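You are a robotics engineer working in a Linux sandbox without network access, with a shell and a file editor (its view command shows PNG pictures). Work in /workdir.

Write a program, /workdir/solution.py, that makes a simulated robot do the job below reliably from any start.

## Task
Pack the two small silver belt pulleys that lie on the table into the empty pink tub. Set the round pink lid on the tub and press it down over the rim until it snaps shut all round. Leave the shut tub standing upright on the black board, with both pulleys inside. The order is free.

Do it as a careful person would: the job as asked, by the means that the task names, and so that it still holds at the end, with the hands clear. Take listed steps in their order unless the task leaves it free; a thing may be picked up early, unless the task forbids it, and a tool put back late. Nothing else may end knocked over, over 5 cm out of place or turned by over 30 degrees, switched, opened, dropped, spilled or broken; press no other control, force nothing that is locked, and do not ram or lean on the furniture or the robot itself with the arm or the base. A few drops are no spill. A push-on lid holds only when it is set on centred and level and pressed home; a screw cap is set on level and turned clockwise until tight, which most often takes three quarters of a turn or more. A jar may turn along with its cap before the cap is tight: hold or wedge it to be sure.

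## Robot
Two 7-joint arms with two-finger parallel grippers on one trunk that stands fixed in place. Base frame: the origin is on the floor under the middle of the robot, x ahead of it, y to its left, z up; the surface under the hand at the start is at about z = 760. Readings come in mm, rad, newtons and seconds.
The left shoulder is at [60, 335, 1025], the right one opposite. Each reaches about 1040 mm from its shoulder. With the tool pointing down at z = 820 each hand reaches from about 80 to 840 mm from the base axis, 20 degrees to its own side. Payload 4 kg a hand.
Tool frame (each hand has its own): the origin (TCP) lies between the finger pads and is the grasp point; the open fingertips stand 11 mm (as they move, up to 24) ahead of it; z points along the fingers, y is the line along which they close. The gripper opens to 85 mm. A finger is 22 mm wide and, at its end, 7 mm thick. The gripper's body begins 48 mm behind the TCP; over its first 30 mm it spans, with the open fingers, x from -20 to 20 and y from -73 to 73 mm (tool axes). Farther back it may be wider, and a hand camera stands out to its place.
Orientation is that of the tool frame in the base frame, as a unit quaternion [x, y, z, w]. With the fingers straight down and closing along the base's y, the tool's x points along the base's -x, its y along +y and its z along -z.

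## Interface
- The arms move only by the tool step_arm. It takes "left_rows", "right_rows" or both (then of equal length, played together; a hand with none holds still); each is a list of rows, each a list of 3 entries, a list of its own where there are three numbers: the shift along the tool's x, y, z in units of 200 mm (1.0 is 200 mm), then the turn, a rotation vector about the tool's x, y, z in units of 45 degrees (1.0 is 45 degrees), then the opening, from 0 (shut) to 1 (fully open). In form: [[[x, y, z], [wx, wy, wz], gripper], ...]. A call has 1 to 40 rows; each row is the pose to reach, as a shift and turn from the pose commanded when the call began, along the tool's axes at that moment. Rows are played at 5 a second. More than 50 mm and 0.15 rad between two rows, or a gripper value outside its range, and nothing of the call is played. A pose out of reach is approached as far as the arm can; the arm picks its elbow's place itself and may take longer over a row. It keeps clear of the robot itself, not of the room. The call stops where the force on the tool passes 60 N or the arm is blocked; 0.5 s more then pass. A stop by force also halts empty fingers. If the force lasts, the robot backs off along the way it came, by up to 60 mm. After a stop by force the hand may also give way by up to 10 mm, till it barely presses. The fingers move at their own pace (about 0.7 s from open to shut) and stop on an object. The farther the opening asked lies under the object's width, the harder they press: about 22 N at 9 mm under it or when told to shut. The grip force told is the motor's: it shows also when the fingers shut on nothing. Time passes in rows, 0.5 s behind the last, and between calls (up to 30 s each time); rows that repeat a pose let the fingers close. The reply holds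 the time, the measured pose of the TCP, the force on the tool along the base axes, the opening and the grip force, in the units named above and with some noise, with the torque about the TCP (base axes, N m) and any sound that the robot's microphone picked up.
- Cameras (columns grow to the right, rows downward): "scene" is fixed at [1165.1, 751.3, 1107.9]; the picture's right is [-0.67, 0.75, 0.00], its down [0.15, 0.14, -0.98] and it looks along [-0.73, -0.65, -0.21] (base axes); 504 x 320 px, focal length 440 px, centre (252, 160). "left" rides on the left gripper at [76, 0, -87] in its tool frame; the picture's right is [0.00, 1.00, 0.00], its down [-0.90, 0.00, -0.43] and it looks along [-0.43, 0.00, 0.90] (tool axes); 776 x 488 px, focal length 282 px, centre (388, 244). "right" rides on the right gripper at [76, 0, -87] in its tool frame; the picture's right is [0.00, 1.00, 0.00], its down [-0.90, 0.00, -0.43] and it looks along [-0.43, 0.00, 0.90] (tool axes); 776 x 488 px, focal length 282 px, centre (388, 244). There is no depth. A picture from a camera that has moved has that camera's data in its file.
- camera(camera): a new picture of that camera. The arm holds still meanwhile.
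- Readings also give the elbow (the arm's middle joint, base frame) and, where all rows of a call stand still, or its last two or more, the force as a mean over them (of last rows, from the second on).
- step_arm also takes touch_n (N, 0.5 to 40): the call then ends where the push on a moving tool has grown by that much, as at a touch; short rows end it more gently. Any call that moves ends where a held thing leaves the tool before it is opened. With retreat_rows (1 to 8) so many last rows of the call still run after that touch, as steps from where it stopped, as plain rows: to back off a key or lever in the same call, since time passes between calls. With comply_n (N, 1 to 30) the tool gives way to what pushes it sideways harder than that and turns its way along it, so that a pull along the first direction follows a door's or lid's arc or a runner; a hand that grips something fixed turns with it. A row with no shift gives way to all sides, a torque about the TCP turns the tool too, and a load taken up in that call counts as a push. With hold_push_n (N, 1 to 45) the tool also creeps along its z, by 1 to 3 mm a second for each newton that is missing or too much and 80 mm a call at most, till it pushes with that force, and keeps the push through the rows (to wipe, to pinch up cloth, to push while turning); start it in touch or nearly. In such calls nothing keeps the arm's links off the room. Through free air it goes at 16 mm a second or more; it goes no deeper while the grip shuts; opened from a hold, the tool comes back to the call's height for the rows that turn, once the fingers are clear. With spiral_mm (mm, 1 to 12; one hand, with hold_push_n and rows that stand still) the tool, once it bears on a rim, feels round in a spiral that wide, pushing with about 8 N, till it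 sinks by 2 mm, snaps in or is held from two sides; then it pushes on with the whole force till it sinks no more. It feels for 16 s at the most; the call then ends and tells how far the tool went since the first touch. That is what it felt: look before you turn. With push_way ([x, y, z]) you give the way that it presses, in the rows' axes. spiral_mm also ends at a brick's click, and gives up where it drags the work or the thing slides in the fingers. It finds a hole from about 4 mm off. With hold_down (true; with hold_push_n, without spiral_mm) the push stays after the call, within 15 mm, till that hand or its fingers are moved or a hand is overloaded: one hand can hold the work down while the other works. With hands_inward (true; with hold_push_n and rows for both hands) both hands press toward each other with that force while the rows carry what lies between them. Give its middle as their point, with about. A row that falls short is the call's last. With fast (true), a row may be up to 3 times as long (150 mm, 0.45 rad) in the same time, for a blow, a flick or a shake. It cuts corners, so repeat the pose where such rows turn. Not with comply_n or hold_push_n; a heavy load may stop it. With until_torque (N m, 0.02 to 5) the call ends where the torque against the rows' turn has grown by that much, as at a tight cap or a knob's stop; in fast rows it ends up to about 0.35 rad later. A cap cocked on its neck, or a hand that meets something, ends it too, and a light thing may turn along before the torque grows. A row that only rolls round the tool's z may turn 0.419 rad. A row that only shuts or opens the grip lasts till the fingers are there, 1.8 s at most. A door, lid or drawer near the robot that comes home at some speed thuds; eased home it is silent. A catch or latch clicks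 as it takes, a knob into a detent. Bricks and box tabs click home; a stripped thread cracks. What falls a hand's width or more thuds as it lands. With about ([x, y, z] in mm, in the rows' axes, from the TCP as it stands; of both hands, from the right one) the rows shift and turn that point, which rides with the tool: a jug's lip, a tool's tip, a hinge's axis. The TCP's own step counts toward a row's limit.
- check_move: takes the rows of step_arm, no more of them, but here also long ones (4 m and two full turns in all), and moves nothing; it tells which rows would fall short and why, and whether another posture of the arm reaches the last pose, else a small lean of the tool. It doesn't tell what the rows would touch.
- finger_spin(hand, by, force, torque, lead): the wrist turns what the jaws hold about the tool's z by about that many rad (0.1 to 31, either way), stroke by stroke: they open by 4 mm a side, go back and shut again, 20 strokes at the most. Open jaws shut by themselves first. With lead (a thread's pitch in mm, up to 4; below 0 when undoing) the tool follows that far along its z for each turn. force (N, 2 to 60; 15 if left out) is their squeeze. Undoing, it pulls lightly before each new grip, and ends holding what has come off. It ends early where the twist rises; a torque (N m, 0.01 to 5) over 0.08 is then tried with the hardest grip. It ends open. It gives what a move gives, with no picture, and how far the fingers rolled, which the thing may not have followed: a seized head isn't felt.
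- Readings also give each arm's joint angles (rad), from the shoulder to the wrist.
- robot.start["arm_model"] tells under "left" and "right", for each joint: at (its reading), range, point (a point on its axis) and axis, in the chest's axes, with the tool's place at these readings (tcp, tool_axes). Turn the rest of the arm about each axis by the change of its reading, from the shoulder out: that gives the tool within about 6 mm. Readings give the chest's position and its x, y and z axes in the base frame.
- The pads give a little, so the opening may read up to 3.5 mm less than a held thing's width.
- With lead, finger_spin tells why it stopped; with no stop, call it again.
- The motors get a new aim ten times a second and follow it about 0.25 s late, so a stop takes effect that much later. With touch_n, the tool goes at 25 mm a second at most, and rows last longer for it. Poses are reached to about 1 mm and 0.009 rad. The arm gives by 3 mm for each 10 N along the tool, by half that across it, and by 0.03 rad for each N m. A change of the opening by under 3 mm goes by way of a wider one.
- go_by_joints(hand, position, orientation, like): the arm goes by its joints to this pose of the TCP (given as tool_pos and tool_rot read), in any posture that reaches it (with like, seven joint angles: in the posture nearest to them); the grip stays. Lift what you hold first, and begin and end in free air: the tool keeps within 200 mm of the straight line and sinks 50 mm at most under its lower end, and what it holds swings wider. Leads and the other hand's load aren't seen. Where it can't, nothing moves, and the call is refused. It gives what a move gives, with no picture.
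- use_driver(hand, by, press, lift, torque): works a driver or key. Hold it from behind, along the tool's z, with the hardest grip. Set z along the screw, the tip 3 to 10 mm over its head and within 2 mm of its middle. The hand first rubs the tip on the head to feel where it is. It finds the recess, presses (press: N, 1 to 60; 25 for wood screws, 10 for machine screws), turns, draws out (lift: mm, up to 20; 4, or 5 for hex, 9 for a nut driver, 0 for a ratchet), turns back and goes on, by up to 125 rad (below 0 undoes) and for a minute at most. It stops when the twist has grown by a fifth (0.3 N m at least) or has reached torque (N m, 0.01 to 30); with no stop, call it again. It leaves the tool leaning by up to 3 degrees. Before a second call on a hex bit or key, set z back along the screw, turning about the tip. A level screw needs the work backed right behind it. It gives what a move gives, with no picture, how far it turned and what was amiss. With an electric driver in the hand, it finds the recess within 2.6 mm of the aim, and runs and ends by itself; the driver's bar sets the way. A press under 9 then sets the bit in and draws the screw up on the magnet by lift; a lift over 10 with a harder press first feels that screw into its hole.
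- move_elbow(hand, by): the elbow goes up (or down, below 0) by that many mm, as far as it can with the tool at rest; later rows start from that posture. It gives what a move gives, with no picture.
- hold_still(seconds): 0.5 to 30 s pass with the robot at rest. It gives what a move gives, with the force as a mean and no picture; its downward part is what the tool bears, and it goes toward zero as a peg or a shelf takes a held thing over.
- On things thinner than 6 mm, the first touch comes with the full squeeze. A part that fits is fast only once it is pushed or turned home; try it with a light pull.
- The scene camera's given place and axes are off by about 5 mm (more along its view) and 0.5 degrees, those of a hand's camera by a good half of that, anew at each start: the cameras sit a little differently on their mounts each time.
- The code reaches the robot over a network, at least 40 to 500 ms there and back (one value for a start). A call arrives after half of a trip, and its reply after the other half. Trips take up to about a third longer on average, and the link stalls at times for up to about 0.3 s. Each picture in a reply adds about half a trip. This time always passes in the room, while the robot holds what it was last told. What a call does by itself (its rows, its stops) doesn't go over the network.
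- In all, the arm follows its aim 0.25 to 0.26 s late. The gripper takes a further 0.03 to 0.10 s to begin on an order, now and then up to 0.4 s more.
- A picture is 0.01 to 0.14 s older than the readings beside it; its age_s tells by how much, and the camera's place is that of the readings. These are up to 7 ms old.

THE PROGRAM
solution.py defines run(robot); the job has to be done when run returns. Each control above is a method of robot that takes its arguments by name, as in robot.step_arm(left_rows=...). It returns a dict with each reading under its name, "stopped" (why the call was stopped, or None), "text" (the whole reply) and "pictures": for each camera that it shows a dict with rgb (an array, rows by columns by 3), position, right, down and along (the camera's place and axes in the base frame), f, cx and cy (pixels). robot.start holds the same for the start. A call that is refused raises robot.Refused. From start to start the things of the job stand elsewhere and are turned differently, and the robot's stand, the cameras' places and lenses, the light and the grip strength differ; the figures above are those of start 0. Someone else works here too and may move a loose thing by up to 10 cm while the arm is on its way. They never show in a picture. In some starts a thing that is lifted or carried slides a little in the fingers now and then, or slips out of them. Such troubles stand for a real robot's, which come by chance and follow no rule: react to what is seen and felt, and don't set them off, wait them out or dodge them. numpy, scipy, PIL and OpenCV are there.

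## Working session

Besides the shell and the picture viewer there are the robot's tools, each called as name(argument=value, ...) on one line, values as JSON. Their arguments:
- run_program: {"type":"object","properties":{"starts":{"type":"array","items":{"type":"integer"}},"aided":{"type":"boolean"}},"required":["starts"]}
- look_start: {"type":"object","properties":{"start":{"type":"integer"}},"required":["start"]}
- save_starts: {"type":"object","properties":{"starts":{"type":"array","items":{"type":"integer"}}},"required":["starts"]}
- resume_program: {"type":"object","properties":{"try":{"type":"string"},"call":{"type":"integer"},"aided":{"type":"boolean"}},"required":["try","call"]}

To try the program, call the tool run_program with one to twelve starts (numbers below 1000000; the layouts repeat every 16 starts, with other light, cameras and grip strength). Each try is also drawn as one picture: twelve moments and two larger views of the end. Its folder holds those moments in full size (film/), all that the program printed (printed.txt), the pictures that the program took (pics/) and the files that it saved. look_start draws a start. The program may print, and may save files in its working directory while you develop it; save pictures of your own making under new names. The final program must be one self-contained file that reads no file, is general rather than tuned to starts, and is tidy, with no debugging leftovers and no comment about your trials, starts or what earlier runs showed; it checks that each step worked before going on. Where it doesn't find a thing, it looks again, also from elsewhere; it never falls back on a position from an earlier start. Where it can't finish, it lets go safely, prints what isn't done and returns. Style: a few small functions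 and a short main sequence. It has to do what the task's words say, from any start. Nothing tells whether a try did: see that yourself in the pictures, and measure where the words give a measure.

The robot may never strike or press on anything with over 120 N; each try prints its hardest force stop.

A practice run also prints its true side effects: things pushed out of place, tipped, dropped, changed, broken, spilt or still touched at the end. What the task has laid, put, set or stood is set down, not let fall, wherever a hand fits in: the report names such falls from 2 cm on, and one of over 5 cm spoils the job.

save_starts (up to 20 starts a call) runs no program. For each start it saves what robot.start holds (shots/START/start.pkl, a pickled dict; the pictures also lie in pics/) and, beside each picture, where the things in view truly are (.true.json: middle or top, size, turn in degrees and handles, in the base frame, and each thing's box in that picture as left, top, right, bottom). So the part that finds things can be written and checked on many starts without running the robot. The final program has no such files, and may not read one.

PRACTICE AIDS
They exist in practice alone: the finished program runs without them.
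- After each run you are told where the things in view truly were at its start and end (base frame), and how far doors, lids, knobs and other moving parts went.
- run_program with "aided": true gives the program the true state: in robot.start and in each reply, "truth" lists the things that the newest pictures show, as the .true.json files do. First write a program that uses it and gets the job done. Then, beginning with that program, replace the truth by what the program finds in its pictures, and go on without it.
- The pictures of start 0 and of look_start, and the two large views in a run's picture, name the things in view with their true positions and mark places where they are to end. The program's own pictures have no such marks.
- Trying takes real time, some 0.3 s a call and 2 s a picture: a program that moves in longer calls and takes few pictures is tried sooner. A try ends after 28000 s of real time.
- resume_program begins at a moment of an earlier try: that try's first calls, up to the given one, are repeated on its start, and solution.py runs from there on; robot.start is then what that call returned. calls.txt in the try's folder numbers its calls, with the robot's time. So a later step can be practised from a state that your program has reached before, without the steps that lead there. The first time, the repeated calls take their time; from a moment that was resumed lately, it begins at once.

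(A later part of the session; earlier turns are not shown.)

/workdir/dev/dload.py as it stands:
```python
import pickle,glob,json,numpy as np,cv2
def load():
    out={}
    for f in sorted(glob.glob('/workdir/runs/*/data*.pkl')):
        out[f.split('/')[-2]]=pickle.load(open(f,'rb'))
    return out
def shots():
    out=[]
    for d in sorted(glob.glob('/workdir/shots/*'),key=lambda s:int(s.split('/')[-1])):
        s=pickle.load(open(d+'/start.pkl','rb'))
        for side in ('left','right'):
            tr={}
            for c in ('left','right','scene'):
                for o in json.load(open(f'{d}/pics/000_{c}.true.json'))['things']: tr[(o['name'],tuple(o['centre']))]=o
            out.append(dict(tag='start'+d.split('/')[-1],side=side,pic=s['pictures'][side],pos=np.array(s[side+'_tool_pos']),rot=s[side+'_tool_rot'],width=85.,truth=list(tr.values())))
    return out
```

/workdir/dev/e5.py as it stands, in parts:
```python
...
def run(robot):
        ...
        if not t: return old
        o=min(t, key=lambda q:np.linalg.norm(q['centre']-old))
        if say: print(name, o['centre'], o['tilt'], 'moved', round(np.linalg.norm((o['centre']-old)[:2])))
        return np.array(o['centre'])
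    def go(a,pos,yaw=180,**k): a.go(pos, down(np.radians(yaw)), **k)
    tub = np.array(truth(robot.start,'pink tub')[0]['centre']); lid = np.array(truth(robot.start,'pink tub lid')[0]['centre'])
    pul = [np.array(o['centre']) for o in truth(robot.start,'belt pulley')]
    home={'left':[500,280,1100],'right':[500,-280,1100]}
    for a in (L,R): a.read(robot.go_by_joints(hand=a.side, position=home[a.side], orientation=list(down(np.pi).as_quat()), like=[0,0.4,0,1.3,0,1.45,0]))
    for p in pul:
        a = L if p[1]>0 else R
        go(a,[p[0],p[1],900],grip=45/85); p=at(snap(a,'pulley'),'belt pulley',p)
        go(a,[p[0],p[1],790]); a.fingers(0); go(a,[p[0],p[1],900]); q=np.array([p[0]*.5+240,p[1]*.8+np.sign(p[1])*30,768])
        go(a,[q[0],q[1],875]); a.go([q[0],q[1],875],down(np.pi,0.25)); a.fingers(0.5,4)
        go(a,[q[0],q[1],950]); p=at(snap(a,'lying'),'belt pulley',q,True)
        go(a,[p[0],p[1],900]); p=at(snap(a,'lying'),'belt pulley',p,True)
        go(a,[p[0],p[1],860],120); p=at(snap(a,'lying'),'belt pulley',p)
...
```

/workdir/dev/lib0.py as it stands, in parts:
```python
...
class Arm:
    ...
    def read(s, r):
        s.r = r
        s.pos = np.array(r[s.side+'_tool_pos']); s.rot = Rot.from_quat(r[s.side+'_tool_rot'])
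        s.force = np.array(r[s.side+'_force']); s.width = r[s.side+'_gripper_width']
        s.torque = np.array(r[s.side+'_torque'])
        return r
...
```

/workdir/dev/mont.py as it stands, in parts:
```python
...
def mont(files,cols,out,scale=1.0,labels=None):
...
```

View /workdir/dev/m1.png

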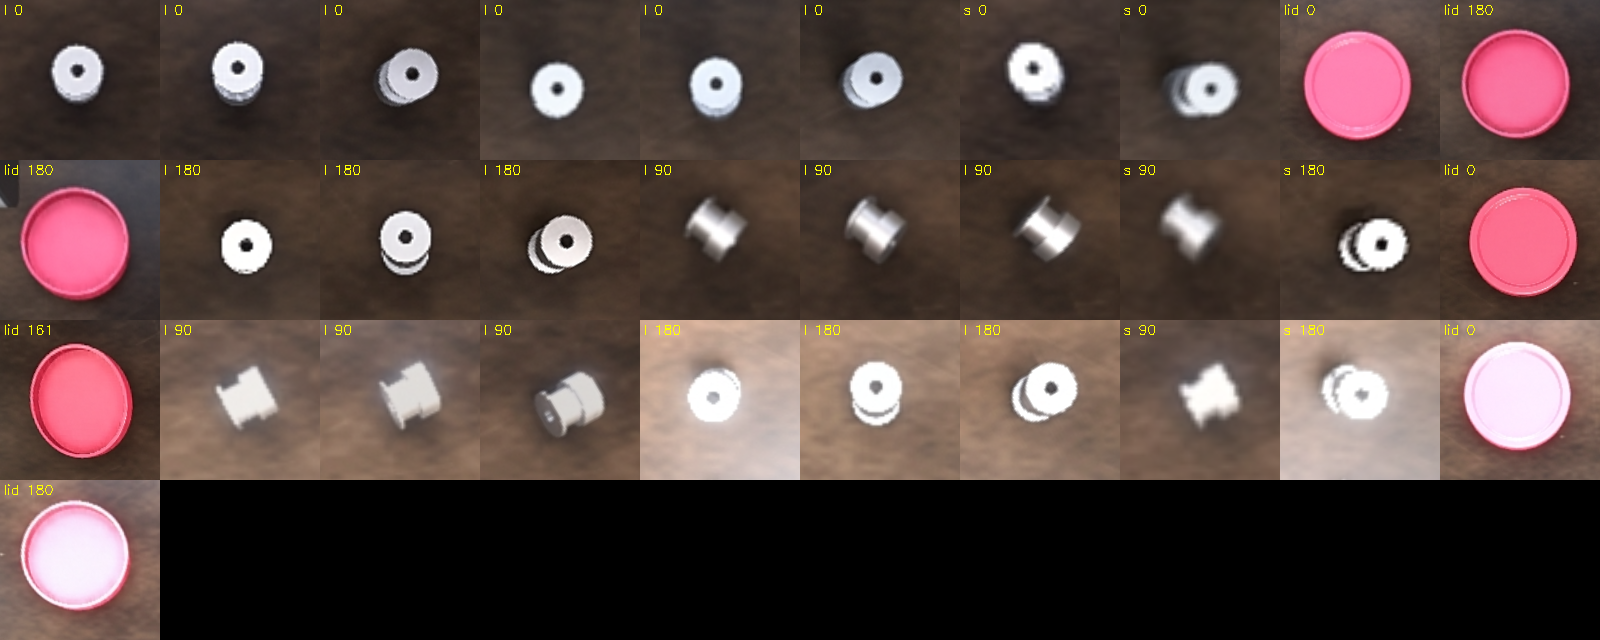

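```bash
cd /workdir; cat > dev/vis.py <<'E'
import cv2
import numpy as np
from scipy import ndimage
from scipy.optimize import least_squares
from scipy.spatial.transform import Rotation

# Sizes in mm.  A round thing is a profile of (height, radius) pairs; its pose is
# (x, y, z of its foot, tilt about x, tilt about y), the tilts in 1/100 rad.
TABLE_Z = 760.0
TUB = np.array([(0, 26.0), (66, 32.4), (66.5, 33.0), (71.5, 33.0)])
LID = np.array([(0, 36.1), (7.4, 36.1), (9.0, 35.1)])
LID_SEAT = 66.3
SHUT_TUB = np.vstack([TUB[:2], LID + [LID_SEAT, 0]])
BOARD_SIZE, BOARD_HEIGHT = np.array([378.0, 312.0]), 17.0
PULLEY_HEIGHT, PULLEY_WIDTH = 16.0, 18.0
SHOULDERS = {"left": np.array([60.0, 335.0]), "right": np.array([60.0, -335.0])}
EDGE_BLOOM = 0.65


def unit(angle):
    return np.stack([np.cos(angle), np.sin(angle)], -1)


def apart(a, b):
    """Level distance between places."""
    return np.linalg.norm(np.asarray(a)[..., :2] - np.asarray(b)[..., :2], axis=-1)


def tip_length(width):
    """How far the fingertips stand ahead of the TCP at this opening."""
    return np.sqrt(57.5 ** 2 - (width / 2 - 5.7) ** 2) - 33


def sample(image, pixels):
    pixels = np.float32(np.clip(pixels, -9999, 9999))
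    return cv2.remap(image, pixels[..., 0], pixels[..., 1], cv2.INTER_LINEAR)


def grid(step, centre=(600, 50), half=(400, 700)):
    """A level raster of base (x, y) places, by default over the whole table."""
    axes = [c + np.arange(-h, h + step / 2, step) for c, h in zip(centre, half)]
    return np.stack(np.meshgrid(*axes, indexing="ij"), -1)


class View:
    """One picture of a hand camera with its geometry."""

    def __init__(self, picture, tool_pos, tool_rot, width, mount):
        self.picture = picture
        self.f, self.centre = picture["f"], np.array([picture["cx"], picture["cy"]]) - 0.5
        self.set_mount(mount)
        self.rgb = cv2.GaussianBlur(picture["rgb"].astype(np.float32), (0, 0), 0.7)
        r, g, b = self.rgb.transpose(2, 0, 1)
        self.pink = np.minimum(r - g + 1.3 * (b - g), 3 * (r - g))
        self.white = max(np.percentile(r, 99.9), 180)
        self.pale = np.float32((r > 0.93 * self.white) & (b > g - 8))
        self.free = self.beside_fingers(tool_pos, tool_rot, width)

    def set_mount(self, mount):
        """Correct the camera's given place by a shift (mm) and a turn (mrad) in its own axes."""
        axes = np.array([self.picture[k] for k in ("right", "down", "along")]).T
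        self.origin = self.picture["position"] + axes @ mount[:3]
        self.axes = axes @ Rotation.from_rotvec(mount[3:] / 1000).as_matrix()

    def project(self, points):
        p = (points - self.origin) @ self.axes
        return self.centre + self.f * p[..., :2] / np.maximum(p[..., 2:], 1e-3)

    def rays(self, pixels):
        return np.c_[(pixels - self.centre) / self.f, np.ones(len(pixels))] @ self.axes.T

    def pixel_size(self, point):
        return max((point - self.origin) @ self.axes[:, 2], 20) / self.f

    def flat(self, image, places, z):
        """The image as it falls on the level plane at height z."""
        return sample(image, self.project(np.dstack([places, np.full(places.shape[:2], z)])))

    def beside_fingers(self, tool_pos, tool_rot, width):
        """Mask of the pixels that the gripper does not hide."""
        free = np.ones(self.pink.shape, np.uint8)
        gap, tip = width / 2, tip_length(width)
        pad = [(12, gap, tip + 1), (12, gap + 9, tip + 1), (14, gap, tip - 40), (14, gap + 15, tip - 40)]
        links = [(15, gap + 2, tip - 38), (15, gap + 32, tip - 47), (20, 66, -60), (20, 8, -62)]
        palm = [(22, 0, -66), (22, 40, -66), (38, 0, -75), (38, 40, -75)]
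        for part in (pad, links, palm):
            for side in (1, -1):
                corners = [(x * s, y * side, z) for x, y, z in part for s in (1, -1)]
                pixels = self.project(tool_pos + tool_rot.apply(corners))
                cv2.fillConvexPoly(free, cv2.convexHull(np.int32(pixels)), 0)
        return np.float32(cv2.erode(free, np.ones((7, 7)), borderValue=0))


def attitude(pose):
    return Rotation.from_rotvec([pose[3] / 100, pose[4] / 100, 0])


def miss(view, pixels, shape, pose):
    """By how many mm the rays through these pixels pass outside a round thing."""
    turn = attitude(pose).inv()
    origin, rays = turn.apply(view.origin - pose[:3]), turn.apply(view.rays(pixels))
    heights = np.union1d(np.linspace(0, shape[-1, 0], 25), shape[:, 0])
    hits = origin[:2] + rays[:, None, :2] / rays[:, None, 2:] * (heights - origin[2])[:, None]
    return (np.linalg.norm(hits, axis=2) - np.interp(heights, *shape.T)).min(1)


def outline(view, shape, pose, count=120):
    """Pixels along the silhouette that a round thing would have, with outward normals."""
    ring = unit(np.linspace(0, 2 * np.pi, 90, endpoint=False))
    points = np.vstack([np.c_[ring * r, np.full(len(ring), z)] for z, r in shape])
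    hull = cv2.convexHull(np.float32(view.project(attitude(pose).apply(points) + pose[:3])))[:, 0]
    hull = np.vstack([hull, hull[:1]])
    arc = np.r_[0, np.cumsum(np.linalg.norm(np.diff(hull, axis=0), axis=1))]
    at = np.linspace(0, arc[-1], count, endpoint=False)
    line = np.stack([np.interp(at, arc, hull[:, k]) for k in (0, 1)], 1)
    tangent = np.roll(line, -1, 0) - np.roll(line, 1, 0)
    normal = tangent[:, ::-1] * [1, -1] / (np.linalg.norm(tangent, axis=1, keepdims=True) + 1e-9)
    return line, normal


def edge_pixels(view, shape, pose, span):
    """The outer edge of a pink thing within span mm of its outline, and how much is in sight."""
    line, normal = outline(view, shape, pose)
    span = max(3.0, span / view.pixel_size(pose[:3] + [0, 0, shape[-1, 0]]))
    probes = line[:, None] + normal[:, None] * np.arange(span + EDGE_BLOOM, -span, -0.25)[:, None]
    level = np.minimum(view.rgb[..., 0] + np.maximum(view.pink, 0), 1.15 * view.white)
    rise = 4 * ndimage.gaussian_filter1d(sample(level, probes), 2, order=1)
    peak = (rise == ndimage.maximum_filter1d(rise, 5)) & (rise > np.maximum(rise.max(1, keepdims=True) / 2, 8))
    peak[:, [0, -1]] = False
    in_sight = sample(view.free, line[None])[0] > 0.99
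    found = in_sight & peak.any(1)
    return probes[found, peak.argmax(1)[found]] - EDGE_BLOOM * normal[found], in_sight.sum()


def fit(view, shape, pose, free=2):
    """Refine the first `free` numbers of a pose; also gives the share of the outline that agrees."""
    pose = np.array(pose, float)
    for span in (8, 4, 3):
        pixels, in_sight = edge_pixels(view, shape, pose, span)
        if len(pixels) < 20:
            return pose, 0.0
        pose[:free] = least_squares(lambda p: miss(view, pixels, shape, np.r_[p, pose[free:]]),
                                    pose[:free], loss="cauchy", f_scale=span / 5).x
    tolerance = max(1.6, view.pixel_size(pose[:3]))
    return pose, np.sum(abs(miss(view, pixels, shape, pose)) < tolerance) / max(in_sight, 90)


def find_pink(view, shape, foot_z=TABLE_Z):
    """Upright pink things of this shape in a picture, as (agreement, pose), the best first."""
    places, (top, radius) = grid(2), shape[-1]
    pink = view.flat(view.pink, places, foot_z + top) > 50
    hidden = view.flat(view.free, places, foot_z + top) < 0.5
    pink &= ~hidden
    body = ndimage.binary_fill_holes(ndimage.binary_closing(
        pink | (view.flat(view.pale, places, foot_z + top) > 0.5) & ~hidden, iterations=2))
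    window = int(radius / 1.5)
    depth = np.minimum(2 * ndimage.distance_transform_edt(body | hidden), radius + 3)
    depth = (depth + 20 * ndimage.uniform_filter(np.float32(body), window)) * body * (depth > 0.7 * radius)
    depth *= ndimage.uniform_filter(np.float32(pink), int(radius * 1.2)) > 0.04
    found = []
    while depth.max() > 0 and len(found) < 6:
        place = places[np.unravel_index(depth.argmax(), depth.shape)]
        depth[apart(places, place) < radius] = 0
        found.append(fit(view, shape, np.r_[place, foot_z, 0, 0])[::-1])
    return sorted(found, key=lambda item: -item[0])


def calibrate(views, shape, pose):
    """The camera's mount error, from pictures of one upright thing taken from several sides."""
    def errors(p):
        for view in views:
            view.set_mount(p[:6])
        gaps = [miss(v, q, shape, np.r_[p[6:], pose[2:]]) for v, q in zip(views, pixels)]
        return np.concatenate(gaps + [p[:3] / 3, p[3:6] / 5])

    guess = np.r_[np.zeros(6), pose[:2]]
    for loss in ("soft_l1", "cauchy"):
        pixels = [edge_pixels(v, shape, fit(v, shape, np.r_[guess[6:], pose[2:]])[0], 3)[0] for v in views]
        guess = least_squares(errors, guess, loss=loss, f_scale=0.5).x
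        gaps = errors(guess)
    good = min(map(len, pixels)) > 50 and np.mean(abs(gaps) < 0.8) > 0.7
    return guess[:6] if good else None


def stand_out(view, places, z, step):
    """Per colour, how much brighter each place is than its surroundings, and the grain there."""
    size = int(25 / step) * 2 + 1
    rgb = np.uint8(view.flat(view.rgb, places, z))
    ground = cv2.medianBlur(rgb, size)
    contrast = np.float32(rgb) - ground
    grain = cv2.medianBlur(np.uint8(abs(contrast).max(2)), size)
    return contrast, np.maximum(4.0 * grain, 16), np.float32(ground)


def find_pulleys(view, step=1.25):
    """Small silver blobs in a picture, as (strength, place), the best first."""
    places, z = grid(step), TABLE_Z + 0.7 * PULLEY_HEIGHT
    contrast, limit, ground = stand_out(view, places, z, step)
    hidden = view.flat(view.free, places, z) < 0.5
    blobs = (contrast.max(2) > limit) & (view.flat(view.pink, places, z) < 70) & ~hidden
    blobs = ndimage.binary_fill_holes(ndimage.binary_closing(blobs, iterations=2))
    labels, _ = ndimage.label(ndimage.binary_opening(blobs, np.ones((3, 3))))
    cut = set(labels[ndimage.binary_dilation(hidden, iterations=3)])
    found = []
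    for index, box in enumerate(ndimage.find_objects(labels), 1):
        inside = labels[box] == index
        area = inside.sum() * step ** 2
        if index in cut or not 130 < area < 650:
            continue
        points = np.float32(places[box][inside])
        short, long = sorted(cv2.minAreaRect(points)[1])
        r, g, b = contrast[box][inside].mean(0)
        silver = b > 0.7 * max(r, g) and min(r, g) > 0.5 * b
        if silver and 12 < short < 26 and long < 36 and area > 0.55 * short * long:
            found.append((b / limit[box].mean(), points.mean(0), dict(short=short,long=long,area=area,rgb=(r,g,b),ground=ground[box].mean((0,1)),lim=limit[box].mean())))
    return sorted(found, key=lambda item: -item[0])
E
cat > dev/t3.py <<'E'
import sys,time; sys.path.insert(0,'dev')
from dload import *; from vis import *; from mont import mont
np.set_printoptions(precision=1,suppress=True,linewidth=200)
D=load(); D['shots']=shots()
def mk(x,m=np.zeros(6)): return View(x['pic'],x['pos'],Rotation.from_quat(x['rot']),x['width'],m)
def tr(x,n): return [np.array(o['centre']) for o in x['truth'] if o['name']==n]
def crop(x,c,half=40):
    g=np.linspace(-half,half,100); P=np.stack(np.broadcast_arrays(c[0]+g[:,None],c[1]+g[None],771),-1)
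    return sample(x['pic']['rgb'],mk(x).project(P))[...,::-1].copy()
ims=[];lab=[];n=0;errs=[];stats=[]
t0=time.time()
for k,d in D.items():
    for i,x in enumerate(d):
        if x['tag'] not in('survey','pulley','lying','board') and k!='shots': continue
        v=mk(x); f=find_pulleys(v); T=tr(x,'belt pulley')
        f=[q for q in f if min(apart(q[1],s) for s in SHOULDERS.values())<740]
        for t in T:
            ring=t+np.c_[unit(np.arange(8)*np.pi/4)*16,np.full(8,4)]
            if sample(v.free,v.project(ring)[None]).min()<1 : continue
            n+=1; m=[q for q in f if apart(q[1],t)<10]
            if m: errs.append(apart(m[0][1],t)); q=m[0][2]; stats.append([m[0][0],q['short'],q['long'],q['area'],q['rgb'][2]/max(q['rgb'][:2]),min(q['rgb'][:2])/q['rgb'][2]])
            else: ims.append(crop(x,t)); lab.append('miss '+x['tag'][:7]); print('miss',k,i,x['tag'],t,round(apart(t,v.origin)))
        for q in f:
            if all(apart(q[1],t)>10 for t in T): ims.append(crop(x,q[1])); lab.append('FP %.1f'%q[0]); print('FP',k,i,q[1],'%.1f'%q[0],np.array([q[2]['short'],q[2]['long'],q[2]['area'],*q[2]['rgb'],*q[2]['ground']]))
print(n,len(errs),np.percentile(errs,[50,95,100]),time.time()-t0); np.set_printoptions(precision=2); print(np.percentile(stats,[0,3,50,97,100],axis=0))
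mont(ims,14,'dev/m1.png',1,lab)
E
python3 dev/t3.py | tail -60
```

```text
FP 009_start2 6 [ 717.6 -123.8] 2.2 [ 12.5  20.  190.6  57.7  71.2  82.4 199.  186.  174.2]
FP 009_start2 6 [ 591.4 -242.3] 1.8 [ 21.8  24.9 510.9  98.8 121.1 134.4 147.3 123.7 109.2]
FP 009_start2 6 [ 606.2 -197.2] 1.4 [ 17.3  30.8 364.1  97.9 125.7 130.5 151.2 121.4 103.1]
FP 009_start2 7 [ 736.9 -179.2] 2.4 [ 19.4  20.6 246.9  47.2  56.9  60.  217.5 210.5 205.1]
FP 009_start2 7 [ 591.7 -239.7] 1.7 [ 21.7  24.6 498.4 116.5 139.1 151.5 134.1 110.4  97.3]
FP 009_start2 7 [ 604.7 -196.6] 1.2 [ 17.9  31.  340.6 110.2 133.2 116.1 138.5 109.9  94.3]
FP 009_start2 8 [239.7 181.2] 2.4 [ 24.5  30.2 482.8 104.  103.8  83.9 144.4 136.5 117.3]
FP 009_start2 8 [277.8 190.2] 1.3 [ 12.5  25.4 229.7  54.9  62.6  45.  192.5 180.5 166.9]
FP 009_start2 9 [ 241.6 -184. ] 2.8 [ 21.2  28.8 446.9 105.  108.7  97.2 146.5 143.1 132. ]
FP 009_start2 9 [653.9 -16.3] 2.2 [ 21.5  29.5 471.9  77.9  96.1 115.7 164.6 146.7 126.1]
FP 009_start2 9 [ 590.1 -242.6] 1.7 [ 23.3  23.3 503.1  85.9 107.  117.7 160.5 138.3 126.9]
FP 009_start2 9 [ 602.9 -200.6] 1.4 [ 21.7  24.1 350.   62.6  88.3 100.3 187.2 160.3 146.9]
FP shots 0 [ 636.6 -236.8] 2.5 [ 23.6  32.5 645.3  90.7 103.2 113.6  55.5  40.6  30. ]
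FP shots 1 [ 644.9 -246.9] 2.4 [ 22.5  31.6 567.2 124.4 141.  150.4  82.8  66.7  58.9]
miss shots 3 start1 [513. 331. 768.] 478
FP shots 3 [ 780.6 -228. ] 2.9 [ 19.3  33.  482.8  77.7  82.9  88.2 138.9 137.9 123.8]
FP shots 3 [ 763.8 -174. ] 1.2 [ 12.5  13.8 165.6  85.6  95.8 100.  137.3 135.  119.5]
FP shots 4 [638.9 226.3] 2.4 [ 25.   26.2 618.8  64.7  58.6  59.2 172.8 177.3 172.7]
FP shots 4 [641.9 262.9] 2.3 [ 25.   27.5 628.1  64.1  58.4  58.5 173.  177.  172.8]
FP shots 4 [ 589.8 -247.8] 1.4 [ 20.3  32.1 468.8  88.  111.6 126.2 168.4 136.3 116.1]
FP shots 4 [ 608.5 -196.2] 1.3 [ 15.9  31.9 365.6  80.3 106.1 122.  174.7 132.   98.9]
FP shots 5 [ 737.4 -175.2] 3.3 [ 18.1  33.6 439.1  47.8  59.4  69.5 193.8 184.8 168.6]
FP shots 5 [ 592.3 -238.6] 1.7 [ 19.4  31.  496.9  88.4 113.2 128.8 149.1 123.5 106.2]
FP shots 5 [ 610.  -193.8] 1.2 [ 15.3  28.8 328.1  73.7  94.3 101.1 172.9 142.5 119.8]
FP shots 6 [ 766.2 -126.4] 1.4 [ 16.   16.3 204.7  95.  105.6  99.7 113.9 111.1  86.4]
FP shots 8 [791.3 325.6] 1.7 [ 25.   26.2 617.2 110.2 109.5  80.8  83.4  84.4  76.8]
FP shots 9 [ 688.3 -236.7] 2.3 [ 21.8  33.4 606.2 101.9 119.7 132.1  78.3  64.5  55.8]
FP shots 9 [794.9 340.1] 1.8 [ 22.6  27.5 537.5 110.  111.3  90.6  73.4  77.6  71.3]
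FP shots 10 [677.5 111.4] 2.6 [ 25.   27.5 645.3 117.  115.6 103.5  89.7  97.7  95.6]
FP shots 10 [ 770.7 -419.9] 1.7 [ 15.9  27.4 357.8  91.6  97.8 107.   71.8  54.9  48.5]
FP shots 10 [ 761.4 -532.1] 1.5 [ 13.8  21.2 245.3 116.1 113.6 113.3  68.7  74.   73.2]
FP shots 11 [ 731.  -181.5] 2.6 [ 19.   32.4 450.   79.4  83.7  85.2 125.7 120.2 107.2]
FP shots 11 [633.7 114.7] 1.7 [ 23.8  26.2 521.9 121.4 117.   90.6  74.4  77.5  75.3]
FP shots 11 [653.3 419.9] 1.3 [ 13.8  28.8 326.6  46.1  45.1  40.3  68.5  56.9  44.7]
FP shots 13 [ 780.6 -178.6] 2.8 [ 19.   33.5 481.2  75.   80.2  83.4 138.6 132.2 119.4]
FP shots 14 [ 697.5 -246.1] 2.4 [ 21.8  34.6 603.1 118.9 134.2 148.7  76.7  59.4  43.7]
FP shots 15 [ 695.4 -243.3] 2.2 [ 20.   30.  510.9 123.3 136.8 145.6  92.7  77.5  65.3]
miss shots 17 start8 [578. 305. 768.] 436
FP shots 20 [ 595.6 -191.9] 2.5 [ 22.4  31.4 620.3 122.9 141.1 153.3  84.7  64.6  52. ]
FP shots 20 [ 779.9 -365.9] 2.1 [ 14.1  24.7 296.9  99.4  99.1 104.5  64.2  47.   40.1]
FP shots 20 [ 767.7 -475.7] 1.7 [ 13.8  22.5 245.3 121.4 118.9 123.5  65.9  66.1  59.1]
FP shots 20 [ 785.8 -331.5] 1.2 [ 12.4  25.7 201.6 115.6 137.5 146.3  58.6  46.4  51. ]
FP shots 21 [ 734.6 -128.9] 2.7 [ 19.6  29.1 417.2  87.6  90.9  94.2 146.8 144.4 136. ]
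FP shots 21 [ 588.7 -191.6] 2.4 [ 21.9  32.2 590.6 119.7 133.2 140.5  83.8  70.5  64.6]
FP shots 24 [ 708.  -317.7] 1.6 [ 22.1  25.6 421.9  89.  166.  149.3 139.7  56.8  73.9]
FP shots 24 [ 701.7 -244.9] 1.4 [ 16.5  19.4 243.8  85.9 174.7 165.7 153.3  56.1  64.6]
FP shots 26 [715.2 -68.1] 1.8 [ 19.6  21.2 292.2  93.5  98.  107.3 141.7 139.3 121.3]
FP shots 26 [657.8 482.3] 1.2 [ 17.5  20.  267.2  99.4  90.5  73.3 109.  105.   93.4]
FP shots 27 [ 735.4 -126.3] 2.8 [ 18.9  33.9 471.9  89.8  95.9  93.1 137.2 133.7 113.3]
FP shots 27 [ 718.4 -462.4] 1.4 [ 12.4  18.8 181.2  65.7  63.7  75.4  43.3  59.7  43. ]
FP shots 29 [ 695.  -238.9] 2.4 [ 22.   32.9 620.3 111.7 127.9 138.4  79.6  63.1  52.1]
FP shots 30 [ 646.1 -282.7] 2.3 [ 21.2  32.5 581.2 117.1 132.8 145.2  82.6  62.6  48.6]
FP shots 30 [ 759.4 -482.2] 1.3 [ 18.8  23.8 335.9  29.6  70.1  53.4  59.6  66.1  44.3]
FP shots 31 [ 788.9 -232.2] 2.8 [ 19.3  30.2 392.2  95.4 102.8 110.1 143.1 134.9 117.9]
171 159 [3.2 6.6 9.6] 78.96966552734375
[[  1.35  13.72  17.   167.19   0.77   0.55]
 [  2.3   17.5   20.   318.75   0.99   0.63]
 [  5.54  20.    23.75 431.25   1.08   0.84]
 [  8.7   23.75  34.02 595.31   1.2    0.96]
 [  9.2   25.    35.36 634.38   1.25   1.26]]
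```

View /workdir/dev/m1.png

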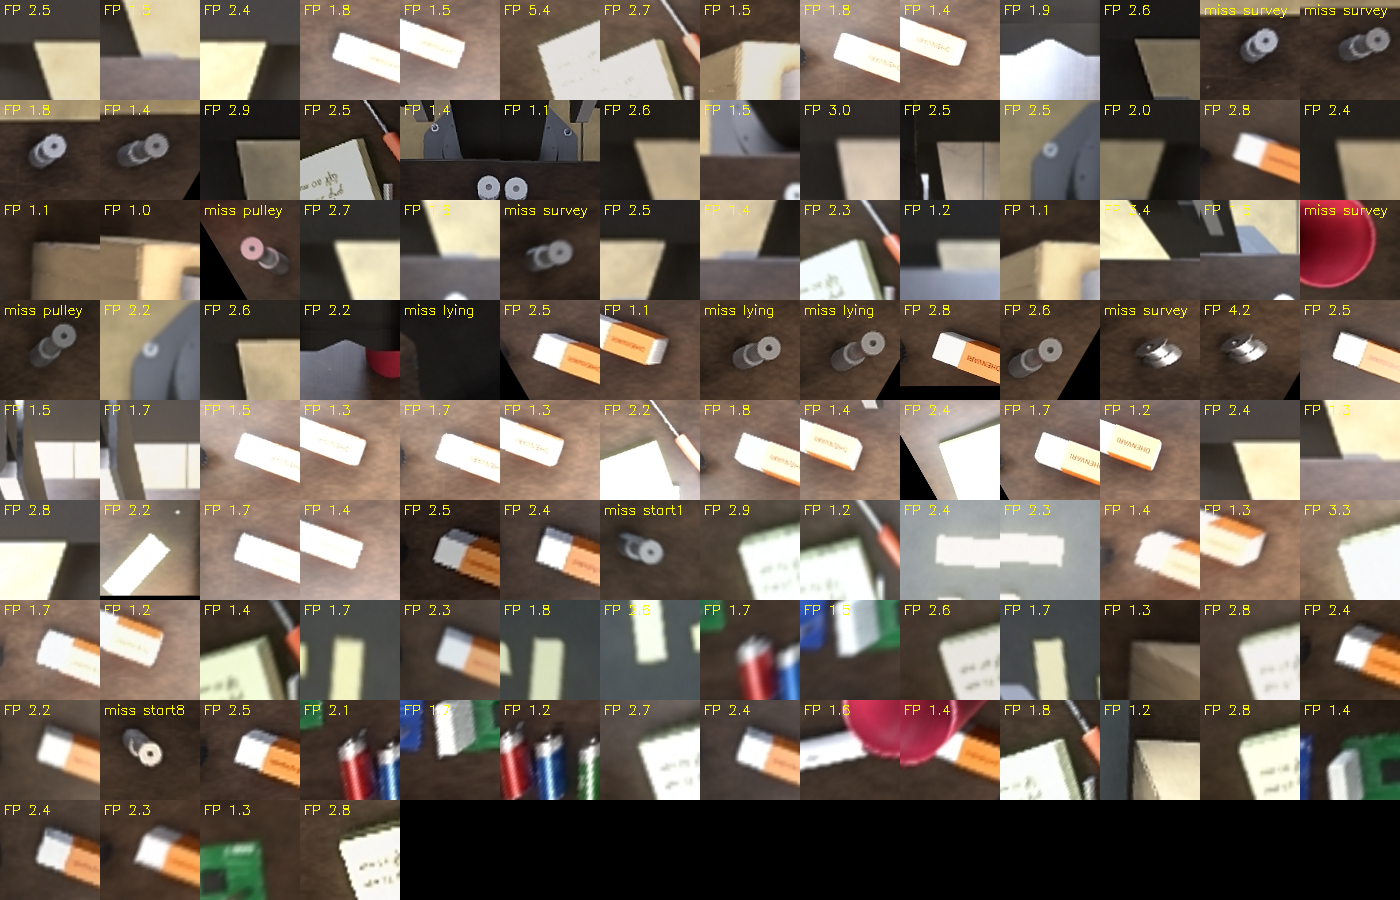

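```bash
cd /workdir; python3 - <<'E'
s=open('dev/vis.py').read()
i=s.index('def stand_out')
s=s[:i]+'''def stand_out(rgb, step):
    """Per colour, how much brighter each place is than its surroundings, and what counts as much."""
    size = int(30 / step) * 2 + 1
    contrast = rgb - cv2.medianBlur(np.uint8(rgb), size)
    return contrast, np.maximum(4.0 * cv2.medianBlur(np.uint8(abs(contrast).max(2)), size), 16)


def find_pulleys(view, step=1.25):
    """Small, lone silver blobs in a picture, as (contrast, place), the best first."""
    places, z = grid(step), TABLE_Z + 0.7 * PULLEY_HEIGHT
    rgb, pink = view.flat(view.rgb, places, z), view.flat(view.pink, places, z) > 80
    hidden = view.flat(view.free, places, z) < 0.5
    contrast, limit = stand_out(rgb, step)
    blobs = (contrast[..., 1:].max(2) > limit) & ~pink & ~hidden
    blobs = ndimage.binary_fill_holes(ndimage.binary_closing(blobs, iterations=2))
    labels, _ = ndimage.label(ndimage.binary_opening(blobs, np.ones((3, 3))))
    found = []
    for index, box in enumerate(ndimage.find_objects(labels), 1):
        box = tuple(slice(max(s.start - 10, 0), s.stop + 10) for s in box)
        inside = labels[box] == index
        area, points = inside.sum() * step ** 2, np.float32(places[box][inside])
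        short, long = sorted(cv2.minAreaRect(points)[1])
        if not (130 < area < 650 and 12 < short < 26 and long < 36 and area > 0.55 * short * long):
            continue
        distance = step * ndimage.distance_transform_edt(~inside)
        ring = (distance > 3) & (distance < 9)
        colour, ground = rgb[box][inside].mean(0), np.median(rgb[box][ring], 0)
        r, g, b = colour - ground
        bright = rgb[box][ring & ~pink[box]].max(1) > (colour.max() + ground.max()) / 2
        lone = bright.sum() < 0.1 * ring.sum() and pink[box][ring].mean() < 0.25
        silver = b > 0.7 * max(r, g) and min(r, g) > 0.45 * b
        if lone and silver and not hidden[box][distance < 4].any() and ground[0] > 0.9 * ground[1:].max():
            found.append((b / limit[box].mean(), points.mean(0), dict(short=short,long=long,area=area,rgb=(r,g,b),ground=ground)))
    return sorted(found, key=lambda item: -item[0])
'''
open('dev/vis.py','w').write(s)
E
python3 dev/t3.py | tail -40
```

```text
miss 008_start0 1 survey [366. 298. 768.] 615
miss 008_start11 2 board [463. 281. 768.] 282
miss 008_start4 10 pulley [489.  76. 768.] 243
miss 008_start5 1 survey [410. 244. 768.] 550
miss 008_start5 1 survey [332. 196. 768.] 535
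miss 008_start5 2 board [410. 244. 768.] 329
miss 008_start5 2 board [332. 196. 768.] 406
miss 008_start7 1 survey [601.  36. 768.] 317
miss 008_start7 7 pulley [447. 297. 768.] 348
miss 009_start10 6 lying [434. 203. 768.] 294
miss 009_start10 7 lying [434. 203. 768.] 326
miss 009_start15 0 pulley [428. 229. 768.] 359
miss 009_start15 1 lying [428. 229. 768.] 364
miss 009_start15 2 lying [428. 229. 768.] 383
FP 009_start15 2 [422.5 247.2] 2.7 [ 17.5  18.8 312.5  54.4  65.4  73.7  84.   64.7  49.9]
miss 009_start15 9 survey [468. 231. 768.] 522
FP 009_start15 9 [471.8 242.2] 4.9 [ 20.3  27.8 450.   90.4  98.1 102.9  66.9  53.1  44.4]
miss shots 3 start1 [513. 331. 768.] 478
miss shots 6 start3 [344. 392. 768.] 77
FP shots 10 [ 770.9 -419. ] 1.6 [ 16.8  28.2 414.1  93.6  96.1 103.9  67.   51.7  45.9]
miss shots 15 start7 [601.  36. 768.] 302
miss shots 17 start8 [578. 305. 768.] 436
FP shots 20 [ 779.6 -365.4] 2.1 [ 15.   24.7 320.3  98.7  97.3 101.8  61.9  45.5  39.4]
171 152 [3.1 6.7 9.8] 74.59508299827576
[[  1.91  16.25  18.75 318.75   0.97   0.59]
 [  2.82  17.5   20.06 338.33   1.     0.67]
 [  6.43  20.    24.88 442.97   1.07   0.86]
 [  9.32  23.86  33.75 604.69   1.17   0.96]
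 [  9.71  25.    35.18 639.06   1.23   0.99]]
```

View /workdir/dev/m1.png

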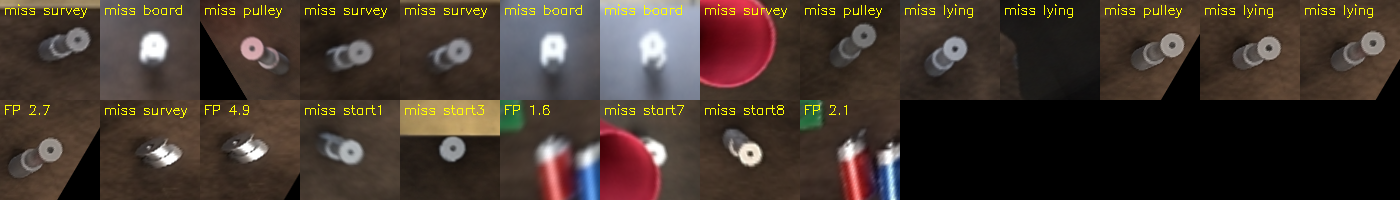

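```bash
cd /workdir; ls; ls dev runs | head -80; cat dev/vis.py
```

```text
__pycache__
dev
pics
runs
shots
solution.py
start0
dev:
dload.py
e1.py
e2.py
e3.py
e4.py
e5.py
lib0.py
m1.png
m2.png
m3.png
mont.py
ref.pkl
t1.py
t2.py
t3.py
vis.py

runs:
002_start0
003_start0
004_start0
005_start0
006_start0
006_start13
006_start2
006_start4
006_start7
006_start8
007_start2
008_start0
008_start11
008_start4
008_start5
008_start7
008_start9
009_start10
009_start15
009_start2
import cv2
import numpy as np
from scipy import ndimage
from scipy.optimize import least_squares
from scipy.spatial.transform import Rotation

# Sizes in mm.  A round thing is a profile of (height, radius) pairs; its pose is
# (x, y, z of its foot, tilt about x, tilt about y), the tilts in 1/100 rad.
TABLE_Z = 760.0
TUB = np.array([(0, 26.0), (66, 32.4), (66.5, 33.0), (71.5, 33.0)])
LID = np.array([(0, 36.1), (7.4, 36.1), (9.0, 35.1)])
LID_SEAT = 66.3
SHUT_TUB = np.vstack([TUB[:2], LID + [LID_SEAT, 0]])
BOARD_SIZE, BOARD_HEIGHT = np.array([378.0, 312.0]), 17.0
PULLEY_HEIGHT, PULLEY_WIDTH = 16.0, 18.0
SHOULDERS = {"left": np.array([60.0, 335.0]), "right": np.array([60.0, -335.0])}
EDGE_BLOOM = 0.65


def unit(angle):
    return np.stack([np.cos(angle), np.sin(angle)], -1)


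def apart(a, b):
    """Level distance between places."""
    return np.linalg.norm(np.asarray(a)[..., :2] - np.asarray(b)[..., :2], axis=-1)


def tip_length(width):
    """How far the fingertips stand ahead of the TCP at this opening."""
    return np.sqrt(57.5 ** 2 - (width / 2 - 5.7) ** 2) - 33


def sample(image, pixels):
    pixels = np.float32(np.clip(pixels, -9999, 9999))
    return cv2.remap(image, pixels[..., 0], pixels[..., 1], cv2.INTER_LINEAR)


def grid(step, centre=(600, 50), half=(400, 700)):
    """A level raster of base (x, y) places, by default over the whole table."""
    axes = [c + np.arange(-h, h + step / 2, step) for c, h in zip(centre, half)]
    return np.stack(np.meshgrid(*axes, indexing="ij"), -1)


class View:
    """One picture of a hand camera with its geometry."""

    def __init__(self, picture, tool_pos, tool_rot, width, mount):
        self.picture = picture
        self.f, self.centre = picture["f"], np.array([picture["cx"], picture["cy"]]) - 0.5
        self.set_mount(mount)
        self.rgb = cv2.GaussianBlur(picture["rgb"].astype(np.float32), (0, 0), 0.7)
        r, g, b = self.rgb.transpose(2, 0, 1)
        self.pink = np.minimum(r - g + 1.3 * (b - g), 3 * (r - g))
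        self.white = max(np.percentile(r, 99.9), 180)
        self.pale = np.float32((r > 0.93 * self.white) & (b > g - 8))
        self.free = self.beside_fingers(tool_pos, tool_rot, width)

    def set_mount(self, mount):
        """Correct the camera's given place by a shift (mm) and a turn (mrad) in its own axes."""
        axes = np.array([self.picture[k] for k in ("right", "down", "along")]).T
        self.origin = self.picture["position"] + axes @ mount[:3]
        self.axes = axes @ Rotation.from_rotvec(mount[3:] / 1000).as_matrix()

    def project(self, points):
        p = (points - self.origin) @ self.axes
        return self.centre + self.f * p[..., :2] / np.maximum(p[..., 2:], 1e-3)

    def rays(self, pixels):
        return np.c_[(pixels - self.centre) / self.f, np.ones(len(pixels))] @ self.axes.T

    def pixel_size(self, point):
        return max((point - self.origin) @ self.axes[:, 2], 20) / self.f

    def flat(self, image, places, z):
        """The image as it falls on the level plane at height z."""
        return sample(image, self.project(np.dstack([places, np.full(places.shape[:2], z)])))

    def beside_fingers(self, tool_pos, tool_rot, width):
        """Mask of the pixels that the gripper does not hide."""
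        free = np.ones(self.pink.shape, np.uint8)
        gap, tip = width / 2, tip_length(width)
        pad = [(12, gap, tip + 1), (12, gap + 9, tip + 1), (14, gap, tip - 40), (14, gap + 15, tip - 40)]
        links = [(15, gap + 2, tip - 38), (15, gap + 32, tip - 47), (20, 66, -60), (20, 8, -62)]
        palm = [(22, 0, -66), (22, 40, -66), (38, 0, -75), (38, 40, -75)]
        for part in (pad, links, palm):
            for side in (1, -1):
                corners = [(x * s, y * side, z) for x, y, z in part for s in (1, -1)]
                pixels = self.project(tool_pos + tool_rot.apply(corners))
                cv2.fillConvexPoly(free, cv2.convexHull(np.int32(pixels)), 0)
        return np.float32(cv2.erode(free, np.ones((7, 7)), borderValue=0))


def attitude(pose):
    return Rotation.from_rotvec([pose[3] / 100, pose[4] / 100, 0])


def miss(view, pixels, shape, pose):
    """By how many mm the rays through these pixels pass outside a round thing."""
    turn = attitude(pose).inv()
    origin, rays = turn.apply(view.origin - pose[:3]), turn.apply(view.rays(pixels))
    heights = np.union1d(np.linspace(0, shape[-1, 0], 25), shape[:, 0])
    hits = origin[:2] + rays[:, None, :2] / rays[:, None, 2:] * (heights - origin[2])[:, None]
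    return (np.linalg.norm(hits, axis=2) - np.interp(heights, *shape.T)).min(1)


def outline(view, shape, pose, count=120):
    """Pixels along the silhouette that a round thing would have, with outward normals."""
    ring = unit(np.linspace(0, 2 * np.pi, 90, endpoint=False))
    points = np.vstack([np.c_[ring * r, np.full(len(ring), z)] for z, r in shape])
    hull = cv2.convexHull(np.float32(view.project(attitude(pose).apply(points) + pose[:3])))[:, 0]
    hull = np.vstack([hull, hull[:1]])
    arc = np.r_[0, np.cumsum(np.linalg.norm(np.diff(hull, axis=0), axis=1))]
    at = np.linspace(0, arc[-1], count, endpoint=False)
    line = np.stack([np.interp(at, arc, hull[:, k]) for k in (0, 1)], 1)
    tangent = np.roll(line, -1, 0) - np.roll(line, 1, 0)
    normal = tangent[:, ::-1] * [1, -1] / (np.linalg.norm(tangent, axis=1, keepdims=True) + 1e-9)
    return line, normal


def edge_pixels(view, shape, pose, span):
    """The outer edge of a pink thing within span mm of its outline, and how much is in sight."""
    line, normal = outline(view, shape, pose)
    span = max(3.0, span / view.pixel_size(pose[:3] + [0, 0, shape[-1, 0]]))
    probes = line[:, None] + normal[:, None] * np.arange(span + EDGE_BLOOM, -span, -0.25)[:, None]
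    level = np.minimum(view.rgb[..., 0] + np.maximum(view.pink, 0), 1.15 * view.white)
    rise = 4 * ndimage.gaussian_filter1d(sample(level, probes), 2, order=1)
    peak = (rise == ndimage.maximum_filter1d(rise, 5)) & (rise > np.maximum(rise.max(1, keepdims=True) / 2, 8))
    peak[:, [0, -1]] = False
    in_sight = sample(view.free, line[None])[0] > 0.99
    found = in_sight & peak.any(1)
    return probes[found, peak.argmax(1)[found]] - EDGE_BLOOM * normal[found], in_sight.sum()


def fit(view, shape, pose, free=2):
    """Refine the first `free` numbers of a pose; also gives the share of the outline that agrees."""
    pose = np.array(pose, float)
    for span in (8, 4, 3):
        pixels, in_sight = edge_pixels(view, shape, pose, span)
        if len(pixels) < 20:
            return pose, 0.0
        pose[:free] = least_squares(lambda p: miss(view, pixels, shape, np.r_[p, pose[free:]]),
                                    pose[:free], loss="cauchy", f_scale=span / 5).x
    tolerance = max(1.6, view.pixel_size(pose[:3]))
    return pose, np.sum(abs(miss(view, pixels, shape, pose)) < tolerance) / max(in_sight, 90)


def find_pink(view, shape, foot_z=TABLE_Z):
    """Upright pink things of this shape in a picture, as (agreement, pose), the best first."""
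    places, (top, radius) = grid(2), shape[-1]
    pink = view.flat(view.pink, places, foot_z + top) > 50
    hidden = view.flat(view.free, places, foot_z + top) < 0.5
    pink &= ~hidden
    body = ndimage.binary_fill_holes(ndimage.binary_closing(
        pink | (view.flat(view.pale, places, foot_z + top) > 0.5) & ~hidden, iterations=2))
    window = int(radius / 1.5)
    depth = np.minimum(2 * ndimage.distance_transform_edt(body | hidden), radius + 3)
    depth = (depth + 20 * ndimage.uniform_filter(np.float32(body), window)) * body * (depth > 0.7 * radius)
    depth *= ndimage.uniform_filter(np.float32(pink), int(radius * 1.2)) > 0.04
    found = []
    while depth.max() > 0 and len(found) < 6:
        place = places[np.unravel_index(depth.argmax(), depth.shape)]
        depth[apart(places, place) < radius] = 0
        found.append(fit(view, shape, np.r_[place, foot_z, 0, 0])[::-1])
    return sorted(found, key=lambda item: -item[0])


def calibrate(views, shape, pose):
    """The camera's mount error, from pictures of one upright thing taken from several sides."""
    def errors(p):
        for view in views:
            view.set_mount(p[:6])
        gaps = [miss(v, q, shape, np.r_[p[6:], pose[2:]]) for v, q in zip(views, pixels)]
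        return np.concatenate(gaps + [p[:3] / 3, p[3:6] / 5])

    guess = np.r_[np.zeros(6), pose[:2]]
    for loss in ("soft_l1", "cauchy"):
        pixels = [edge_pixels(v, shape, fit(v, shape, np.r_[guess[6:], pose[2:]])[0], 3)[0] for v in views]
        guess = least_squares(errors, guess, loss=loss, f_scale=0.5).x
        gaps = errors(guess)
    good = min(map(len, pixels)) > 50 and np.mean(abs(gaps) < 0.8) > 0.7
    return guess[:6] if good else None


def stand_out(rgb, step):
    """Per colour, how much brighter each place is than its surroundings, and what counts as much."""
    size = int(30 / step) * 2 + 1
    contrast = rgb - cv2.medianBlur(np.uint8(rgb), size)
    return contrast, np.maximum(4.0 * cv2.medianBlur(np.uint8(abs(contrast).max(2)), size), 16)


def find_pulleys(view, step=1.25):
    """Small, lone silver blobs in a picture, as (contrast, place), the best first."""
    places, z = grid(step), TABLE_Z + 0.7 * PULLEY_HEIGHT
    rgb, pink = view.flat(view.rgb, places, z), view.flat(view.pink, places, z) > 80
    hidden = view.flat(view.free, places, z) < 0.5
    contrast, limit = stand_out(rgb, step)
    blobs = (contrast[..., 1:].max(2) > limit) & ~pink & ~hidden
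    blobs = ndimage.binary_fill_holes(ndimage.binary_closing(blobs, iterations=2))
    labels, _ = ndimage.label(ndimage.binary_opening(blobs, np.ones((3, 3))))
    found = []
    for index, box in enumerate(ndimage.find_objects(labels), 1):
        box = tuple(slice(max(s.start - 10, 0), s.stop + 10) for s in box)
        inside = labels[box] == index
        area, points = inside.sum() * step ** 2, np.float32(places[box][inside])
        short, long = sorted(cv2.minAreaRect(points)[1])
        if not (130 < area < 650 and 12 < short < 26 and long < 36 and area > 0.55 * short * long):
            continue
        distance = step * ndimage.distance_transform_edt(~inside)
        ring = (distance > 3) & (distance < 9)
        colour, ground = rgb[box][inside].mean(0), np.median(rgb[box][ring], 0)
        r, g, b = colour - ground
        bright = rgb[box][ring & ~pink[box]].max(1) > (colour.max() + ground.max()) / 2
        lone = bright.sum() < 0.1 * ring.sum() and pink[box][ring].mean() < 0.25
        silver = b > 0.7 * max(r, g) and min(r, g) > 0.45 * b
        if lone and silver and not hidden[box][distance < 4].any() and ground[0] > 0.9 * ground[1:].max():
            found.append((b / limit[box].mean(), points.mean(0), dict(short=short,long=long,area=area,rgb=(r,g,b),ground=ground)))
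    return sorted(found, key=lambda item: -item[0])
```

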